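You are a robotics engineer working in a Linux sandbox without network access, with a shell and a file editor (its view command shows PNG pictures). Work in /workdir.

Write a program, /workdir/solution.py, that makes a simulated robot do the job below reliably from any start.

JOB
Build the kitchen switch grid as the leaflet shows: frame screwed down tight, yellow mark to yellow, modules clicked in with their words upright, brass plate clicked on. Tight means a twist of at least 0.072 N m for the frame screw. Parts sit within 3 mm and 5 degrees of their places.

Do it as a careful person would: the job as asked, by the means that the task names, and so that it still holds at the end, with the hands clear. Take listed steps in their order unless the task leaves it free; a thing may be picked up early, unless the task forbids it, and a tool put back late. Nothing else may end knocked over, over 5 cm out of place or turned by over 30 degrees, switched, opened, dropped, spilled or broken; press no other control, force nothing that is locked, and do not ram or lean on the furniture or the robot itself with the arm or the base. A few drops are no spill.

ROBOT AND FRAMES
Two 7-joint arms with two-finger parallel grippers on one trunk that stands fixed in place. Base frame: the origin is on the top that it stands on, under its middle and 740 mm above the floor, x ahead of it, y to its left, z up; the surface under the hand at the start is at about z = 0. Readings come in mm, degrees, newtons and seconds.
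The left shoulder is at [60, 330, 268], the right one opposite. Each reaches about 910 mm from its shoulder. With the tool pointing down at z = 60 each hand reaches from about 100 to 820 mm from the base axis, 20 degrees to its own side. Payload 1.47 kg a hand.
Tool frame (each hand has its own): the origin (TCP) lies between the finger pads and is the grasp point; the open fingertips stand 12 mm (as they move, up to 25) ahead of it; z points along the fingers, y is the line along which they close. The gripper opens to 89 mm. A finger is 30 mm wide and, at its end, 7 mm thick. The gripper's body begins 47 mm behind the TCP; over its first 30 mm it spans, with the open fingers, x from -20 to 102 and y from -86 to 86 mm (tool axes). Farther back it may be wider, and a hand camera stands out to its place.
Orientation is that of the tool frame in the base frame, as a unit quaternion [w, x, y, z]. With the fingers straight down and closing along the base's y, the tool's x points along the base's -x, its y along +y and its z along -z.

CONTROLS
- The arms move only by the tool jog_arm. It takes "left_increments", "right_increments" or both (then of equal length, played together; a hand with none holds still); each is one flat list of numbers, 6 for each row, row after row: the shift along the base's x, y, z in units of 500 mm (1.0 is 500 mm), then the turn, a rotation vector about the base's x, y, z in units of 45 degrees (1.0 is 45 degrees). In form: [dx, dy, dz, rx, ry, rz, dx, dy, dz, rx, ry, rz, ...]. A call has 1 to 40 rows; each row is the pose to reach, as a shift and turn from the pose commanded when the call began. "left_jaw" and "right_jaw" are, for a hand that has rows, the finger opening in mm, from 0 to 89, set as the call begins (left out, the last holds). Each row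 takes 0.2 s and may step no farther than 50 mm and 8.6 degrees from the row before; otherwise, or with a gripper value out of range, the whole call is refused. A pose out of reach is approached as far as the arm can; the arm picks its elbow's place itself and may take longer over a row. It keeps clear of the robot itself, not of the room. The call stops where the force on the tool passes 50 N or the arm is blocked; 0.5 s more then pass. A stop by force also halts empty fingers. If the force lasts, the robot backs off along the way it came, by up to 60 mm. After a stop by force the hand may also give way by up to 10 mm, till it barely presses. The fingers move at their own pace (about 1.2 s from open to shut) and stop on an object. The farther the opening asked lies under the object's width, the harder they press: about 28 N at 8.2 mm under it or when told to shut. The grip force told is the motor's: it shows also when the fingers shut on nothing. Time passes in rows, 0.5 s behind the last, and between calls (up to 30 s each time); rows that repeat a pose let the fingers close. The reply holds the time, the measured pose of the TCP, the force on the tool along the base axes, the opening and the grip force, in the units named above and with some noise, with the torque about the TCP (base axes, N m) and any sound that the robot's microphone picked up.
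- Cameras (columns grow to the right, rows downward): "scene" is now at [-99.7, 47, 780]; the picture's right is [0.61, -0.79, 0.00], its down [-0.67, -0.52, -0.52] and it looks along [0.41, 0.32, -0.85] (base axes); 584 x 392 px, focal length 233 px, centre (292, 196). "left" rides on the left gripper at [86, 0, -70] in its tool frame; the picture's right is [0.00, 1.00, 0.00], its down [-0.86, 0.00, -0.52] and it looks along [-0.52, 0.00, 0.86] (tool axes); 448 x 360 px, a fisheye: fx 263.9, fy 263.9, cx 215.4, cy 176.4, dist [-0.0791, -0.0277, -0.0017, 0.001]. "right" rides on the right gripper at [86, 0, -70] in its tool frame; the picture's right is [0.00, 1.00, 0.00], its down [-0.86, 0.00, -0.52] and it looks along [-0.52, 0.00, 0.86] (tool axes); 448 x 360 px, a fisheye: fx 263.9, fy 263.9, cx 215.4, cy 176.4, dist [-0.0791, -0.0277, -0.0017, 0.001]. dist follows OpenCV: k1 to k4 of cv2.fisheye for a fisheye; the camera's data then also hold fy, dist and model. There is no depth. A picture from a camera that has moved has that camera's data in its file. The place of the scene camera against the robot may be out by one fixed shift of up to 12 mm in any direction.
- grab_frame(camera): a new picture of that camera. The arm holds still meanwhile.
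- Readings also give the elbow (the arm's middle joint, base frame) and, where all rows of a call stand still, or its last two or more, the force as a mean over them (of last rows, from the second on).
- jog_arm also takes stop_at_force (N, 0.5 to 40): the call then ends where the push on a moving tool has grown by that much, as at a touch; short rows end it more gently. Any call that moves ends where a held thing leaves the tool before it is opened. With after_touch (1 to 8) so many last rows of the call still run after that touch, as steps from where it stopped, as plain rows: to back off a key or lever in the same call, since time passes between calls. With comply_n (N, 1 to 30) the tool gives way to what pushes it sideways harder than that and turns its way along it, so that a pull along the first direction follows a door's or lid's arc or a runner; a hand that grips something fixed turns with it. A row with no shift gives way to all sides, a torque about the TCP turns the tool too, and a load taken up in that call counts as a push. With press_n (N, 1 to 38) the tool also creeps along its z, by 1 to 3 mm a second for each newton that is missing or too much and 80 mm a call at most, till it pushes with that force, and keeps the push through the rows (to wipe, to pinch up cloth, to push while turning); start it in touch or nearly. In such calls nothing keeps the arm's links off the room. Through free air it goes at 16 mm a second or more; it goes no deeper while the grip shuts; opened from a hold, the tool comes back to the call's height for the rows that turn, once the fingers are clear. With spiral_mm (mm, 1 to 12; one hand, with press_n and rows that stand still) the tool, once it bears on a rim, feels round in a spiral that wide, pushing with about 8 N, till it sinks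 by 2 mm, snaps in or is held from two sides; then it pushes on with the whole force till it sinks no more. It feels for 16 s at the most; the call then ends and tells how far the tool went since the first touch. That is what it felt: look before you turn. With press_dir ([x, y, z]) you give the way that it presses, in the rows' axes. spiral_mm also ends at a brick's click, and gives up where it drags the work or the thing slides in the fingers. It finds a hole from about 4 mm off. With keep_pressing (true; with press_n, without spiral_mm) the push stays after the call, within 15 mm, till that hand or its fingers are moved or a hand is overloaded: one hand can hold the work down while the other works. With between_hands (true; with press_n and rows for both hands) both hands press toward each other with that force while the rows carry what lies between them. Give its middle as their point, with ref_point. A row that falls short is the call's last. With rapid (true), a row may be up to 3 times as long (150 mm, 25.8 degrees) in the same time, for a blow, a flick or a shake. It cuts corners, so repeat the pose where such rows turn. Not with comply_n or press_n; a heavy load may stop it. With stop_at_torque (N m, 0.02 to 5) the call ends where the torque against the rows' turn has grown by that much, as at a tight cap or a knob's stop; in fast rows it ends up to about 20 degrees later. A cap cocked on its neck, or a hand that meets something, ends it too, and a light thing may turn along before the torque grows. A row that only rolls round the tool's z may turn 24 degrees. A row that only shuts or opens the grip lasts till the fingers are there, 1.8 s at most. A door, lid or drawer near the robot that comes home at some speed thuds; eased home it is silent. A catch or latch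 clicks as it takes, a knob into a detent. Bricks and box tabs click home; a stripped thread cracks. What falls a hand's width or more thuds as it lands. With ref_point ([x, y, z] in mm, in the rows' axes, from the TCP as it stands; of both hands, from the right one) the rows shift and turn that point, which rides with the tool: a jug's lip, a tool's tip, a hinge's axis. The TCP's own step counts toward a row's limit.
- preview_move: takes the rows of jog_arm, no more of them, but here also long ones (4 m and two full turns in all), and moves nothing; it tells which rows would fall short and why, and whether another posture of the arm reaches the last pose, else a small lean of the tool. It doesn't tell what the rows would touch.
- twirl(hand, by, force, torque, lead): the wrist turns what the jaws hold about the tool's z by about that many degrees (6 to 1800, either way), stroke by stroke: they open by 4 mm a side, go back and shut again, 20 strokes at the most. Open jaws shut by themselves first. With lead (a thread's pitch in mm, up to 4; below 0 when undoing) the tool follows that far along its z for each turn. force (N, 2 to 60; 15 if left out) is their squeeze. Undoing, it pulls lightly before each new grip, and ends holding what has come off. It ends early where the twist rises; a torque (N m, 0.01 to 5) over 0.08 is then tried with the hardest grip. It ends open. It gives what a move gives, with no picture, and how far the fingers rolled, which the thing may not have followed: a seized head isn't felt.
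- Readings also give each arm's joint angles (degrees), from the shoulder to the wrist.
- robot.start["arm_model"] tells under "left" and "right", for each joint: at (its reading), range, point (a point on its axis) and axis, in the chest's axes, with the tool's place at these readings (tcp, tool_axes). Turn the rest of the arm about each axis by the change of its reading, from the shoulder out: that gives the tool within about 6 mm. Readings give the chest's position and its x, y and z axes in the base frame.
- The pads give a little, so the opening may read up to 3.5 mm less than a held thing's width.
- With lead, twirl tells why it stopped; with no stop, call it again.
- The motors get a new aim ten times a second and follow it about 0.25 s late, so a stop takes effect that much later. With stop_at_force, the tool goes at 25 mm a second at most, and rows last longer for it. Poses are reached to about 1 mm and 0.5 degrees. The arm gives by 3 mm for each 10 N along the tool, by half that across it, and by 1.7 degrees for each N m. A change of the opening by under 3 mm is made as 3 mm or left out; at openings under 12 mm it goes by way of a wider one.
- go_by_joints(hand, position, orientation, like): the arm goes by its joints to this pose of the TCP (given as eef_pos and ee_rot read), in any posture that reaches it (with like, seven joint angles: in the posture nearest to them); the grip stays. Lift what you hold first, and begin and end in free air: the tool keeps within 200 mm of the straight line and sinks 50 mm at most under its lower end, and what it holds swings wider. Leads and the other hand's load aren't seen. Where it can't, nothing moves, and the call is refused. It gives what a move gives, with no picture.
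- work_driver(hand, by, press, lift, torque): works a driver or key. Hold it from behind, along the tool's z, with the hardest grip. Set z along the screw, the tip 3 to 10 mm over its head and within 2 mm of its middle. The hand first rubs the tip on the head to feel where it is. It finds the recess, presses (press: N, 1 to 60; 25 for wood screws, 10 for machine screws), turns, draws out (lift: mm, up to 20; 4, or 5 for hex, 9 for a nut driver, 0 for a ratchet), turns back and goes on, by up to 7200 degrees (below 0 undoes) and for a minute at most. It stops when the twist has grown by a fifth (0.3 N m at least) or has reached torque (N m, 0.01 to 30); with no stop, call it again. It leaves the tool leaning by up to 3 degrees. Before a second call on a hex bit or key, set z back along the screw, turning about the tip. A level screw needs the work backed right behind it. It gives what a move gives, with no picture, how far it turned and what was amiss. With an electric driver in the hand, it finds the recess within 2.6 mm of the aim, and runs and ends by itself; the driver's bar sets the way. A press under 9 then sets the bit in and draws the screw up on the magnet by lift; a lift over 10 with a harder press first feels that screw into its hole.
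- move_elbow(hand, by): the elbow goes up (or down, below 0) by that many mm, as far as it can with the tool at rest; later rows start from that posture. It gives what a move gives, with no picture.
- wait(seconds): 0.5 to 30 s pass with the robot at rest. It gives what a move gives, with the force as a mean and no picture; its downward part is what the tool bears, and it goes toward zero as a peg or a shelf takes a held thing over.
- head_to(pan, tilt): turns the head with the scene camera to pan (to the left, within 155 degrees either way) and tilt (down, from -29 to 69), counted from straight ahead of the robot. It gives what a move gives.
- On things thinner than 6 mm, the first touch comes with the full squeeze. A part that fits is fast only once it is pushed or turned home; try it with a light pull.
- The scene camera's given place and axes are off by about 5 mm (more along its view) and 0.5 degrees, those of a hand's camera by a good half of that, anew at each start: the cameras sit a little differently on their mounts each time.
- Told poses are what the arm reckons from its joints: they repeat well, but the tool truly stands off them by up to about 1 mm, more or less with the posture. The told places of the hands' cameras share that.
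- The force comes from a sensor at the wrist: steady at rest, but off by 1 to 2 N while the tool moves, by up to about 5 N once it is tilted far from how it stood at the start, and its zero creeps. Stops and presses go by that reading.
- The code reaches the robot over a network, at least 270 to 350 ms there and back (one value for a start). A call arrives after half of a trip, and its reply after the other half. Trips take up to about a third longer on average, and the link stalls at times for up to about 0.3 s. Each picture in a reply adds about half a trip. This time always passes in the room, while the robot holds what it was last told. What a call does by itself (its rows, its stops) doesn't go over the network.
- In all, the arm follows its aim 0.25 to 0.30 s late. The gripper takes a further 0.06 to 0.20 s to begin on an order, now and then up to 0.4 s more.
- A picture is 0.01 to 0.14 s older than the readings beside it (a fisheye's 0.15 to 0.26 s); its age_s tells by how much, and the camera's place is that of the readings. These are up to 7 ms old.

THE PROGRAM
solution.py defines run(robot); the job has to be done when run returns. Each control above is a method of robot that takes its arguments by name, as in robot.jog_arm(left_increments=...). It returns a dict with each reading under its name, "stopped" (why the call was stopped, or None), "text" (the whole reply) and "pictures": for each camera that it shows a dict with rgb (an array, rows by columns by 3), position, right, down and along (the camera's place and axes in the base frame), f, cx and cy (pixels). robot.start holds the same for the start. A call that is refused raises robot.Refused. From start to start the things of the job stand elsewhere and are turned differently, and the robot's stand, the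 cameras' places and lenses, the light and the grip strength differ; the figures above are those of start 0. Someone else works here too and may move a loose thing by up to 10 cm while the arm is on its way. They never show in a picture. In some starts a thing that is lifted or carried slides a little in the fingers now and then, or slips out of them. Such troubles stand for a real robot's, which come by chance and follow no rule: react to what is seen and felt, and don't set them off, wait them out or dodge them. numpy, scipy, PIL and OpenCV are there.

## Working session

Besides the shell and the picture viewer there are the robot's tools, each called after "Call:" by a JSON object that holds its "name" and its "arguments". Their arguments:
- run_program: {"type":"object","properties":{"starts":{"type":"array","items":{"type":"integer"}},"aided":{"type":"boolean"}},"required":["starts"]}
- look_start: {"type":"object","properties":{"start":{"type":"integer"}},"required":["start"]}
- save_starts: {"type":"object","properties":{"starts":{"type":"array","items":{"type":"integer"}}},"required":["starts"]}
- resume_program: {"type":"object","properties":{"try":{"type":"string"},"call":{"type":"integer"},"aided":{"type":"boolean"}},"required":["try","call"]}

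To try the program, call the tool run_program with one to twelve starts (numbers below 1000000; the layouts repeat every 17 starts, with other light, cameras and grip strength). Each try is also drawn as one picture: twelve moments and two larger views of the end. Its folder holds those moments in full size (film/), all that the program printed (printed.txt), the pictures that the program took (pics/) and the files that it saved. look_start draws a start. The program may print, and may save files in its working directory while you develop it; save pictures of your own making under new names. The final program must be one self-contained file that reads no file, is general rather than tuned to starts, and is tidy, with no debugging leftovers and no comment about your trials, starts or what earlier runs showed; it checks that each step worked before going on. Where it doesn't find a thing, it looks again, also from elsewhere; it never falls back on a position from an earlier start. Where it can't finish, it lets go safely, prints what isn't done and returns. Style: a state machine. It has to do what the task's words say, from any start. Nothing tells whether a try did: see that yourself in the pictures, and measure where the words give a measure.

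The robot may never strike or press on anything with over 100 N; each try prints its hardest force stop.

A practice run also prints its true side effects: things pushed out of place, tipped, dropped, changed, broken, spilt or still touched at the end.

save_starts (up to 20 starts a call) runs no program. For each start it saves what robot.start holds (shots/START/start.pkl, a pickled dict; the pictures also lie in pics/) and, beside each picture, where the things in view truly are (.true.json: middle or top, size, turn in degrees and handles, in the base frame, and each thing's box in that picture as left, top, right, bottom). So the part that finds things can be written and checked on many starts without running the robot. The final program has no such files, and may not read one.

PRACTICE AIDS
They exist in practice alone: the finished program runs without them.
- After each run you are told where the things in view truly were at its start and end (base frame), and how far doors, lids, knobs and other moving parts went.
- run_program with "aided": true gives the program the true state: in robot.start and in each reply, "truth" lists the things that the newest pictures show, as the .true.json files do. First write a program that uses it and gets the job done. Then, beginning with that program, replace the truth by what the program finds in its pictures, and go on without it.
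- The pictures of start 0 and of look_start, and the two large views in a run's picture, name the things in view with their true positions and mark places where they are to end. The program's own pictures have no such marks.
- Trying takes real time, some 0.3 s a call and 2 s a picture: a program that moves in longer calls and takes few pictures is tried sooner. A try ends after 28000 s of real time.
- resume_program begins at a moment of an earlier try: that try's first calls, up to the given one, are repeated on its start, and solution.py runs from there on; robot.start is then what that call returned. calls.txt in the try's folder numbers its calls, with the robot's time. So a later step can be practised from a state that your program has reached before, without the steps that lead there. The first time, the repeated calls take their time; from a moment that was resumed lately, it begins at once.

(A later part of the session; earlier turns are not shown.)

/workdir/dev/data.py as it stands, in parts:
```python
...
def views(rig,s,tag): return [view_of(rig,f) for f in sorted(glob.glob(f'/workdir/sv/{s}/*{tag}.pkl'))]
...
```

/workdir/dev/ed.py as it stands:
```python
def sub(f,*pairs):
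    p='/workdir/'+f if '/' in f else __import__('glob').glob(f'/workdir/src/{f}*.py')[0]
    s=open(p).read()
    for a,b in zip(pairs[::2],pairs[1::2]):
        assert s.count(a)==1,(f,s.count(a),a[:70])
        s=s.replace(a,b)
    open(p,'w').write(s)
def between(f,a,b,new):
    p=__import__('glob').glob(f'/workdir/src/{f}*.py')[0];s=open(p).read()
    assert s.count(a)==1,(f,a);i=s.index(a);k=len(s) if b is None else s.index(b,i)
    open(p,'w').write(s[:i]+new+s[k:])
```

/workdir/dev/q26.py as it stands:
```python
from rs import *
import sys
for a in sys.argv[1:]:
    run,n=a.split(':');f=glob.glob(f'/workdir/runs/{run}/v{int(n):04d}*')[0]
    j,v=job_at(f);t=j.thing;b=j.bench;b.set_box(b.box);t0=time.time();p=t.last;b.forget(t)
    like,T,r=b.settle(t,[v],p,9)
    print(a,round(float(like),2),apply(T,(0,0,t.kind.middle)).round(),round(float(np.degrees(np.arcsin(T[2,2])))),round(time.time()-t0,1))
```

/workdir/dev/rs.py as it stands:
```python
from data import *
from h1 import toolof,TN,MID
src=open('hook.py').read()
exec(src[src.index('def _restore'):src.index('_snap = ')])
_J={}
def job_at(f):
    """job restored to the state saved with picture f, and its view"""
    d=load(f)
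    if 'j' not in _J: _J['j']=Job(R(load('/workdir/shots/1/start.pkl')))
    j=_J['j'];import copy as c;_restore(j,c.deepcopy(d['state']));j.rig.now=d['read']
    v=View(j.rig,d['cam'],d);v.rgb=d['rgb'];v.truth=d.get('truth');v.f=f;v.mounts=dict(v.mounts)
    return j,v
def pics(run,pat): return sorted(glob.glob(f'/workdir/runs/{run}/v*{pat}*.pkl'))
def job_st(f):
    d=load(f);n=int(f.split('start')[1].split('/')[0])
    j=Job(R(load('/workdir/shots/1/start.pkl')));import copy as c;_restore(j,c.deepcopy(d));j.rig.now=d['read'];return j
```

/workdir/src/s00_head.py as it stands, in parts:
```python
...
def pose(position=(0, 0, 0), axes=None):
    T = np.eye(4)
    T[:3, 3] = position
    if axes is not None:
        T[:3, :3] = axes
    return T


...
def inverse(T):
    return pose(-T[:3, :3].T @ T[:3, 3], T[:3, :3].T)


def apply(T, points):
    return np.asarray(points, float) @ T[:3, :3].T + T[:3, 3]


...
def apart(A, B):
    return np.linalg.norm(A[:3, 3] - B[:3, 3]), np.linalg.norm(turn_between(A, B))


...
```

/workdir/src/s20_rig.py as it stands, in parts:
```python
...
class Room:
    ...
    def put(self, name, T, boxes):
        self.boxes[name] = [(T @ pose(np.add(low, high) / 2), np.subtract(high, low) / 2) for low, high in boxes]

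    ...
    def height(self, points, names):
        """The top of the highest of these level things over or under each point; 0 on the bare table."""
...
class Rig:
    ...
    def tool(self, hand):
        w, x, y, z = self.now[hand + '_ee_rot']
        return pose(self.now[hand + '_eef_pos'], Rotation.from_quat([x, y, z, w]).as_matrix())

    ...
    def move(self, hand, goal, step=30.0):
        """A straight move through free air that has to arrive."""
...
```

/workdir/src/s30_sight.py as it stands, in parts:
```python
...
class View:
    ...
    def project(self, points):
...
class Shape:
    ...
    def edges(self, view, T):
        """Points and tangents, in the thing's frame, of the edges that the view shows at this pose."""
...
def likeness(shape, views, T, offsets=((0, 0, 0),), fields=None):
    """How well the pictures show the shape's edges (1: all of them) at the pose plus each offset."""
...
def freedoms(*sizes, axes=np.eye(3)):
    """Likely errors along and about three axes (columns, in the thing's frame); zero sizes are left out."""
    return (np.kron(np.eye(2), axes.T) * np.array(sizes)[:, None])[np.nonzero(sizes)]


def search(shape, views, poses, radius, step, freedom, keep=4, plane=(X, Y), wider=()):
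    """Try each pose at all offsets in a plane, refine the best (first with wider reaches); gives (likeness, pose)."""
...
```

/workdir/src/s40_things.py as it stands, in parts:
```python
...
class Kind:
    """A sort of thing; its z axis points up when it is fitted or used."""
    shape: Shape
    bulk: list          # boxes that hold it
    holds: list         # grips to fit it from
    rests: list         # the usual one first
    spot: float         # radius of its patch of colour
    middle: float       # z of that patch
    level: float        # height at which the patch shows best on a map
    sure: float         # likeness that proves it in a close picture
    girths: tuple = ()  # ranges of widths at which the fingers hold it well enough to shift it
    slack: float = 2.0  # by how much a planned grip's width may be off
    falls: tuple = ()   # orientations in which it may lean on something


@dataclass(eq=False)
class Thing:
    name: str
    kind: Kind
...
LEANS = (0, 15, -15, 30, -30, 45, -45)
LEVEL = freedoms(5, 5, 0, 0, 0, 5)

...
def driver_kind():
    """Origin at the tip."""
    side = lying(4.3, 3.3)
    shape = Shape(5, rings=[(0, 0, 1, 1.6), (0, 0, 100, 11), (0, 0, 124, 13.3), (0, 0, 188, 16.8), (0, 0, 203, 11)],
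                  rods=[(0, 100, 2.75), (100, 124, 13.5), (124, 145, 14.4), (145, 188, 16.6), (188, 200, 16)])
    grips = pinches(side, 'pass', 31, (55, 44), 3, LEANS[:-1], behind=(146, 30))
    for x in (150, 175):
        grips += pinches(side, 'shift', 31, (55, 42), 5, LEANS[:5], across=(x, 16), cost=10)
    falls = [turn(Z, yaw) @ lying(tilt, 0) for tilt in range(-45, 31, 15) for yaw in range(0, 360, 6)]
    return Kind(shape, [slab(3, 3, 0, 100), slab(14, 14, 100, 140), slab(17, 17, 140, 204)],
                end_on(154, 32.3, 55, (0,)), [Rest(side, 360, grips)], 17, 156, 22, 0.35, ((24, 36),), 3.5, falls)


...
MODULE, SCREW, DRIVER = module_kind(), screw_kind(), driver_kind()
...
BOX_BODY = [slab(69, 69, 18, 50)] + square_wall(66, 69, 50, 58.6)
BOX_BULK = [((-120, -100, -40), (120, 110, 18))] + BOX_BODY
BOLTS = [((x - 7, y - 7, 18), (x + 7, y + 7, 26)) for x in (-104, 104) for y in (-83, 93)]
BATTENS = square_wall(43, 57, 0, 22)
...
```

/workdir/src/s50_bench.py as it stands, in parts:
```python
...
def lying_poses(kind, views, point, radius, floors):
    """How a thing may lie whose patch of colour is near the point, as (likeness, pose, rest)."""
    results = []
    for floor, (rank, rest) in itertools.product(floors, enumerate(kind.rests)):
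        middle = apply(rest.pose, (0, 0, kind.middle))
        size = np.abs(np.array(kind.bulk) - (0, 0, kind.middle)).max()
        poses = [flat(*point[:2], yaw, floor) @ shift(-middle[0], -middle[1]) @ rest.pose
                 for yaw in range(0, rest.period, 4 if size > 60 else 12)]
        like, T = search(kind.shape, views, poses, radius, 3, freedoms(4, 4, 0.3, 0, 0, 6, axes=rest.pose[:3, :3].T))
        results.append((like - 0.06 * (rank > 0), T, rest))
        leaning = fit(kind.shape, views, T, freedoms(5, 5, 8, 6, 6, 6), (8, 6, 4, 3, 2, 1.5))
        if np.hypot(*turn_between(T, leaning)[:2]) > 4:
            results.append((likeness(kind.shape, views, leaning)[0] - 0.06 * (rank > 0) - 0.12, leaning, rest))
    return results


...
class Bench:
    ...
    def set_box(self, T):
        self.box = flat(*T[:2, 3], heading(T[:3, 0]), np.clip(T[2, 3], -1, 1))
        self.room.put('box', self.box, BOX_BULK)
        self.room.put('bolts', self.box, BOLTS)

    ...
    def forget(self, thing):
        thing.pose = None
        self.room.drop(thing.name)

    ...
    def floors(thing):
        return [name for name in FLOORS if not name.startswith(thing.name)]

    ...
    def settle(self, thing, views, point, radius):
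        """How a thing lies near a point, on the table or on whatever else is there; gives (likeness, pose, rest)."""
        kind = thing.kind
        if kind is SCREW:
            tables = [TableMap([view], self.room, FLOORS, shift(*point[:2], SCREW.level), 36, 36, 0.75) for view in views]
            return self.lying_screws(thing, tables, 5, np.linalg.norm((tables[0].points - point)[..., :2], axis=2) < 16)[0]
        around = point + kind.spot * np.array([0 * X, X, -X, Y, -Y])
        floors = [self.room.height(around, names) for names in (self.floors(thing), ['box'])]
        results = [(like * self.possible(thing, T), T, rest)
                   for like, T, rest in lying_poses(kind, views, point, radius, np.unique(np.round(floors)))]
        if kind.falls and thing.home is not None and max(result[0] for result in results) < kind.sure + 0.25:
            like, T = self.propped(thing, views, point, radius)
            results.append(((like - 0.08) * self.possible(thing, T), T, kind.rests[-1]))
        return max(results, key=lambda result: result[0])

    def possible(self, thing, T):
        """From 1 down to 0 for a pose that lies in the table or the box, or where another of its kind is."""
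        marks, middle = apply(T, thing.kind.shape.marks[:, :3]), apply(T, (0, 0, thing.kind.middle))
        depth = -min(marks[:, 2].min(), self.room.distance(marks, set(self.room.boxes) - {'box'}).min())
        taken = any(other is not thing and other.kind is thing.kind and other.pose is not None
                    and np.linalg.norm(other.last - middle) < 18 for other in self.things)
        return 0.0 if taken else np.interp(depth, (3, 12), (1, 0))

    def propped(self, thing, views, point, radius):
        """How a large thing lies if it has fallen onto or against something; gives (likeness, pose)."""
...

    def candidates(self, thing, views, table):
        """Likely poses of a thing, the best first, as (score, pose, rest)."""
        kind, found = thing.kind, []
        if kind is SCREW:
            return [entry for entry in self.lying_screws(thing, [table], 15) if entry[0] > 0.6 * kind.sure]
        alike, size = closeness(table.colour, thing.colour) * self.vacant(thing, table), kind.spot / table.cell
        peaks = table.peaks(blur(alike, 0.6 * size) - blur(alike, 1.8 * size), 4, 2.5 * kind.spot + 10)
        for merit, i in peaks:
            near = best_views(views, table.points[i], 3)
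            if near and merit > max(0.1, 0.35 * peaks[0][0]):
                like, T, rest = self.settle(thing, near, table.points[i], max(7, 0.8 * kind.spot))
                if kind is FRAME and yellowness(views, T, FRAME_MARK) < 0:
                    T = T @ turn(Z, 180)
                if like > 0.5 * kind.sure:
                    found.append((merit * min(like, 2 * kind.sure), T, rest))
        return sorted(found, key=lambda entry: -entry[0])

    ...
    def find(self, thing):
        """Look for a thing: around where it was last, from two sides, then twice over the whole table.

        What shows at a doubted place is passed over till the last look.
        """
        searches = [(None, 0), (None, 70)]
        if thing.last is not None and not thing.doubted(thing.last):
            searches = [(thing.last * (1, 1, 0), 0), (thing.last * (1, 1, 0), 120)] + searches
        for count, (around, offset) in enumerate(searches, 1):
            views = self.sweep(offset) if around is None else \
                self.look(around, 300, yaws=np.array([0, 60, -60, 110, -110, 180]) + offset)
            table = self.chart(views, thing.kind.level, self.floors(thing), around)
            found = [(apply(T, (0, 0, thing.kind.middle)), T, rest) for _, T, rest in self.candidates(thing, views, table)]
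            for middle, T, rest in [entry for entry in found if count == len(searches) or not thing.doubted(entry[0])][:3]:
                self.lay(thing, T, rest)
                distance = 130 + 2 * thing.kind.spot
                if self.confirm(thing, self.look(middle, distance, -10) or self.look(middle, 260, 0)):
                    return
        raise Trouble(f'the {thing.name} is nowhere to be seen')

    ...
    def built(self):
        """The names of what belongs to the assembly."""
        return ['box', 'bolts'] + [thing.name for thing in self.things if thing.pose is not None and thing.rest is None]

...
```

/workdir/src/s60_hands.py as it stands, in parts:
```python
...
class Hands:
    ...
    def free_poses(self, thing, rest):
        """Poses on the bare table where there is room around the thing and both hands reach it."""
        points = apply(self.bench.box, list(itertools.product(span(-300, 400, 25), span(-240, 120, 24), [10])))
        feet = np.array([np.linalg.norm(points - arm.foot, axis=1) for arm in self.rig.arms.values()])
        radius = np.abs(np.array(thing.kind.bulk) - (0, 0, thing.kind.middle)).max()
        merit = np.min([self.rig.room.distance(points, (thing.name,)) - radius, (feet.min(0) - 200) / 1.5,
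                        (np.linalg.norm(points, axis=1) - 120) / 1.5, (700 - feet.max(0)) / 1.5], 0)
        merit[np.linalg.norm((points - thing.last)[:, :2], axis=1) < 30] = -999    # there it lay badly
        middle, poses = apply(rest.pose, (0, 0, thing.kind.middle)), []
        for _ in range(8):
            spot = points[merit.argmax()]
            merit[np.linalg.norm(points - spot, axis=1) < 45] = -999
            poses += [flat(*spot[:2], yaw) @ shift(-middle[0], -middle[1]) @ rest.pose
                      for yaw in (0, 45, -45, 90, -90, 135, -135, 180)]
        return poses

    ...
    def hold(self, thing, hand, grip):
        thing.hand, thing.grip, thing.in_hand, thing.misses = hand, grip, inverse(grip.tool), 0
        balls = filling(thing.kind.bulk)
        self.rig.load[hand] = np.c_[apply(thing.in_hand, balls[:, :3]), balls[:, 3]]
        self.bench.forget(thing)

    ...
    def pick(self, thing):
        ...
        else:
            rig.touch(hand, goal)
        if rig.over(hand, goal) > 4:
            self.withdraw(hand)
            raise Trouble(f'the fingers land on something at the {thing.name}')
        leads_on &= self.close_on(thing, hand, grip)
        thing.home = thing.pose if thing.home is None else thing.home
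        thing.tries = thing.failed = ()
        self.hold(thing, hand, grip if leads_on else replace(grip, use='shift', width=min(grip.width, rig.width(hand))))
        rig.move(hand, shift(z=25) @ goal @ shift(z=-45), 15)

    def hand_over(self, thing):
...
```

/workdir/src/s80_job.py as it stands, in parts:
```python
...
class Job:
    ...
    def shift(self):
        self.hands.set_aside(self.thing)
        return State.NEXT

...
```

View /workdir/dev/a.png

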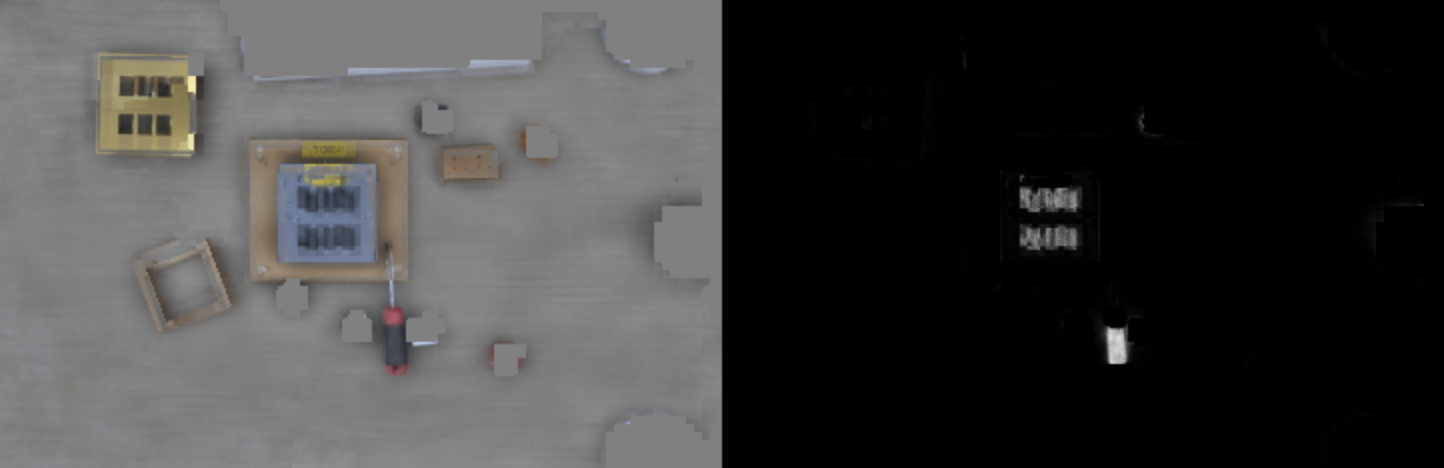

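```bash
cd /workdir/dev && cat > q28.py <<'E'
from rs import *
import sys,cv2
ims=[]
for a in sys.argv[1:]:
    run,n=a.split(':');f=glob.glob(f'/workdir/runs/{run}/v{int(n):04d}*')[0]
    j,v=job_at(f);t=j.thing;b=j.bench;p=t.last;T0=t.pose;b.forget(t);k=t.kind;im=v.rgb.copy()
    R=lying_poses(k,[v],p,9,[0]);l,T=b.propped(t,[v],p,9)
    d=lambda T:(apply(T,(0,0,k.middle)).round().tolist(),round(float(np.degrees(np.arcsin(T[2,2])))),round(float(b.possible(t,T)),2))
    print(a,[(round(float(l),2),d(T)) for l,T,r in R],'propped',round(float(l),2),d(T),'before',T0 is not None and (round(float(likeness(k.shape,[v],T0)[0]),2),d(T0)))
    for TT,c in ((T,(0,255,0)),(T0,(0,128,255))):
        if TT is not None:
            for q in v.project(apply(TT,k.shape.edges(v,TT)[0])): cv2.circle(im,tuple(np.int32(q+.5)),1,c,-1)
    ims.append(im)
cv2.imwrite('a.png',np.hstack(ims)[...,::-1])
E
python3 q28.py 037_start59:489 037_start59:519
```

```text
037_start59:489 [(0.58, ([448.0, 154.0, 15.0], 4, 0.0))] propped 0.59 ([449.0, 154.0, 10.0], -3, 0.39) before (0.42, ([448.0, 154.0, 18.0], -3, 1.0))
037_start59:519 [(0.57, ([448.0, 155.0, 15.0], 4, 0.0))] propped 0.6 ([450.0, 154.0, 10.0], -4, 0.32) before (0.46, ([447.0, 154.0, 17.0], -3, 1.0))
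```

View /workdir/dev/a.png

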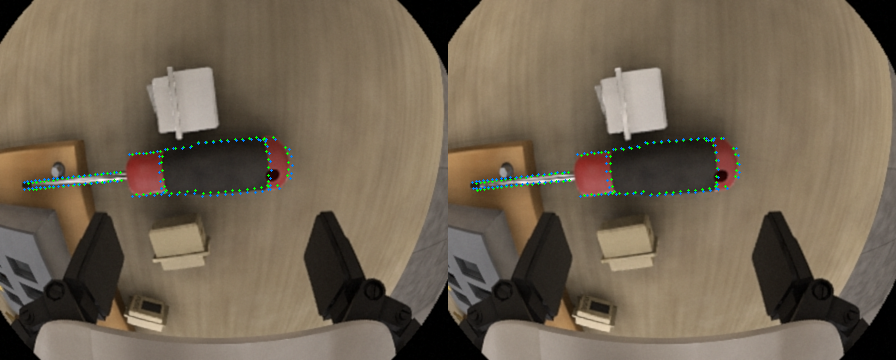

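```bash
cd /workdir/dev && cat > e40.py <<'E'
from ed import *
between('s50','''        results = [(like * self.possible(thing, T), T, rest)''','''    def candidates(self''','''        sight = (views[0].eye - point) / (views[0].eye - point)[2]
        results = [(*self.weigh(thing, like, T, sight), rest)
                   for like, T, rest in lying_poses(kind, views, point, radius, np.unique(np.round(floors)))]
        if kind.falls and thing.home is not None and max(result[0] for result in results) < kind.sure + 0.25:
            like, T = search(kind.shape, views, self.propped(thing, point, sight), max(radius, 20), 5,
                             freedoms(5, 5, 10, 8, 8, 5), 16, wider=(10, 8, 6))
            results.append((*self.weigh(thing, like - 0.08, T, sight), kind.rests[-1]))
        return max(results, key=lambda result: result[0])

    def weigh(self, thing, like, T, sight):
        """Raise a pose out of the table along the line of sight; doubt it in the board or on another of its kind."""
        sunk = max(0.0, -apply(T, thing.kind.shape.marks[:, :3])[:, 2].min())
        T = pose(sunk * sight) @ T
        in_board = apply(inverse(self.box) @ T, thing.kind.shape.marks[:, :3])
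        in_board = np.minimum(in_board - BOARD[0], BOARD[1] - in_board).min(1).max()
        taken = any(other is not thing and other.kind is thing.kind and other.pose is not None
                    and np.linalg.norm(other.last - apply(T, (0, 0, thing.kind.middle))) < 18 for other in self.things)
        return like * (not taken) * np.interp(max(sunk / 3, in_board), (3, 12), (1, 0)), T

    def propped(self, thing, point, sight):
        """The poses of a large thing that has fallen onto or against something and shows at the point."""
        kind, poses = thing.kind, []
        hull = [p for low, high in kind.bulk
                for p in itertools.product(*(np.linspace(a, b, 2 + int(b - a) // 16) for a, b in zip(low, high)))]
        for fall in kind.falls:
            T = pose(point) @ fall @ shift(z=-kind.middle)
            points = apply(T, hull)
            lifts = [(self.room.height(points, self.floors(thing) + self.built()) - points[:, 2]).max()]
            if kind is DRIVER and T[2, 2] > STEEP:
                lifts.append(23 - T[2, 3])    # its tip stands in the box, through a window
            poses += [pose(lift * sight) @ T for lift in lifts]
        return poses

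''')
sub('s50','''                distance = 130 + 2 * thing.kind.spot
''','''                distance = min(240, 130 + 1.5 * thing.kind.size)
''','''        size = np.abs(np.array(kind.bulk) - (0, 0, kind.middle)).max()
''','','4 if size > 60 else 12','4 if kind.size > 60 else 12')
sub('s60','''        radius = np.abs(np.array(thing.kind.bulk) - (0, 0, thing.kind.middle)).max()
''','','(thing.name,)) - radius, (feet','(thing.name,)) - thing.kind.size, (feet',
'''        self.hold(thing, hand, grip if leads_on''','''        if thing.kind is DRIVER and thing.pose[2, 2] > STEEP:    # draw it out of where it sticks
            goal = pose(85 * thing.pose[:3, 2]) @ goal
        self.hold(thing, hand, grip if leads_on''','''        rig.move(hand, shift(z=25) @ goal @ shift(z=-45), 15)
''','''        if apart(goal, rig.tool(hand))[0] > 20:
            rig.move(hand, goal, 15)
        rig.move(hand, shift(z=25) @ goal @ shift(z=-45), 15)
''')
sub('s60','''        if thing.kind is DRIVER and thing.pose[2, 2] > STEEP:    # draw it out of where it sticks
            goal = pose(85 * thing.pose[:3, 2]) @ goal
''','''        axis = thing.pose[:3, 2]
''','''        if apart(goal, rig.tool(hand))[0] > 20:
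            rig.move(hand, goal, 15)
''','''        if thing.kind is DRIVER and axis[2] > STEEP:    # draw it out of where it may stick
            goal = pose(85 * axis) @ goal
            rig.move(hand, goal, 15)
''')
sub('s40','''in which it may lean on something
''','''in which it may lean on something

    @property
    def size(self):
        return np.abs(np.array(self.bulk) - (0, 0, self.middle)).max()
''','BOX_BULK = [((-120, -100, -40), (120, 110, 18))] + BOX_BODY\n','BOARD = (-120, -100, -40), (120, 110, 18)\n',
'range(-45, 31, 15)','range(-45, 46, 15)','''LEVEL = freedoms''','''STEEP = 0.24       # sine of the least slope of a driver that sticks in something
LEVEL = freedoms''')
sub('s50',"self.room.put('box', self.box, BOX_BULK)","self.room.put('box', self.box, [BOARD] + BOX_BODY)")
E
python3 e40.py; python3 q26.py 037_start59:489 037_start66:423 037_start66:494 035_start46:74 035_start46:78 035_start46:582 033_start49:260 033_start52:391;  python3 q25.py 037_start66:421 037_start66:492 037_start66:511 033_start46:417 2>&1 | sed 's/np.float64//g'
```

```text
037_start59:489 0.54 [447. 154.  19.] -3 1.7
037_start66:423 0.5 [279. 299. 100.] 26 2.4
037_start66:494 0.5 [279. 299. 100.] 26 2.3
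035_start46:74 0.49 [342.  95.  29.] -24 1.7
035_start46:78 0.45 [343.  93.  32.] -29 1.5
035_start46:582 0.38 [402. 112.  27.] -20 1.7
033_start49:260 0.45 [331. 278.  77.] 4 1.9
033_start52:391 0.5 [ 331. -194.   16.] 1 1.7
037_start66:421 last [354. 255. 258.] [((0.21), 0.63, [275.0, 302.0, 96.0], 29), ((0.1), 0.4, [274.0, 306.0, 65.0], 4), ((0.05), 0.23, [310.0, 260.0, 77.0], 4), ((0.04), 0.31, [361.0, 239.0, 65.0], 4)] 8.9
   options 100 [('left', 'pass', 0), ('right', 'pass', 0), ('left', 'pass', 3)]
037_start66:492 last [370. 287.  65.] [((0.15), 0.65, [275.0, 300.0, 97.0], 32), ((0.12), 0.64, [275.0, 300.0, 97.0], 29), ((0.06), 0.34, [360.0, 240.0, 65.0], 4), ((0.04), 0.22, [312.0, 266.0, 77.0], 4)] 8.8
   options 102 [('left', 'pass', 0), ('right', 'pass', 0), ('left', 'pass', 3)]
037_start66:511 last [360. 240.  65.] [((0.06), 0.4, [313.0, 259.0, 89.0], 9), ((0.04), 0.29, [367.0, 246.0, 103.0], -46)] 4.5
   options 100 [('left', 'pass', 0), ('right', 'pass', 0), ('left', 'pass', 2)]
033_start46:417 last [353.  93.  15.] [((0.25), 0.57, [353.0, 89.0, 27.0], -21)] 1.9
   options 110 [('left', 'pass', 0), ('right', 'pass', 2), ('left', 'pass', 2)]
```

View /workdir/dev/a.png

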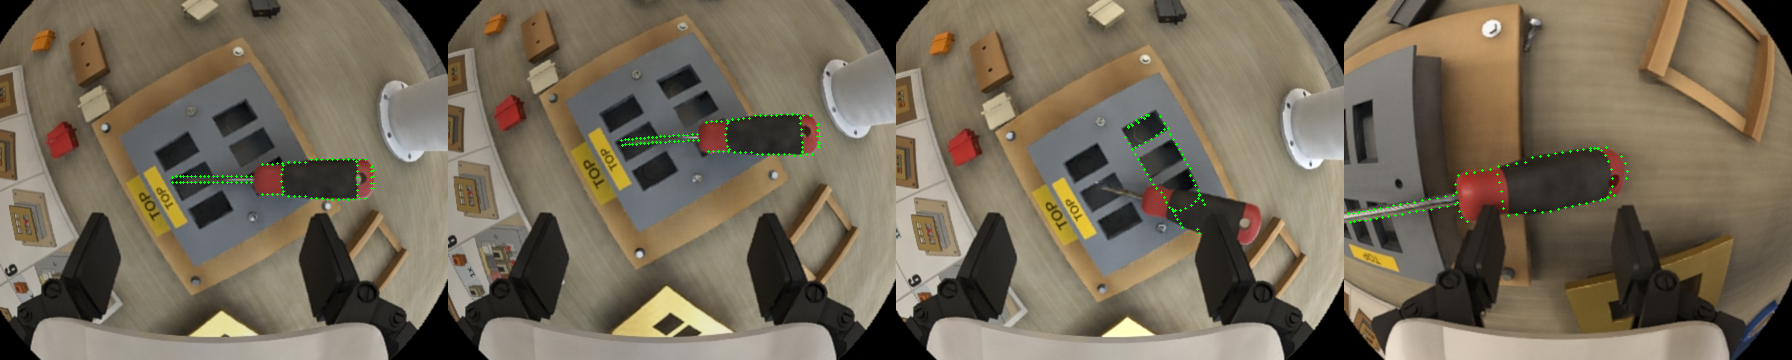

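```bash
cd /workdir && cat dev/build.sh && wc -l src/*.py && dev/build.sh final && python -c "import ast;ast.parse(open('solution.py').read())" && wc solution.py && ls runs | tail -20
```

```text
#!/bin/bash
# build.sh [dev|final] [state.st STATE]
cd /workdir
if [ "$1" = final ]; then cat src/s*.py > solution.py; else cat src/s*.py dev/hook.py > solution.py; fi
if [ -n "$2" ]; then python3 - "$2" "$3" <<'PY'
import sys,pickle,base64
s=open('solution.py').read();b=base64.b64encode(pickle.dumps((pickle.load(open(sys.argv[1],'rb')),sys.argv[2]))).decode()
open('solution.py','w').write(s.replace('_RESUME = None',f'_RESUME = "{b}"'))
PY
fi
python3 -m py_compile solution.py && wc -l solution.py
    96 src/s00_head.py
   118 src/s10_arm.py
   322 src/s20_rig.py
   284 src/s30_sight.py
   235 src/s40_things.py
   396 src/s50_bench.py
   294 src/s60_hands.py
   199 src/s70_fit.py
   190 src/s80_job.py
  2134 total
2134 solution.py
  2134  13388 106929 solution.py
032_start29
032_start30
032_start34
032_start35
032_start36
032_start37
032_start38
033_start39
033_start42
033_start45
033_start46
033_start49
033_start52
034_start46
035_start46
036_start52
037_start56
037_start59
037_start62
037_start66
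```

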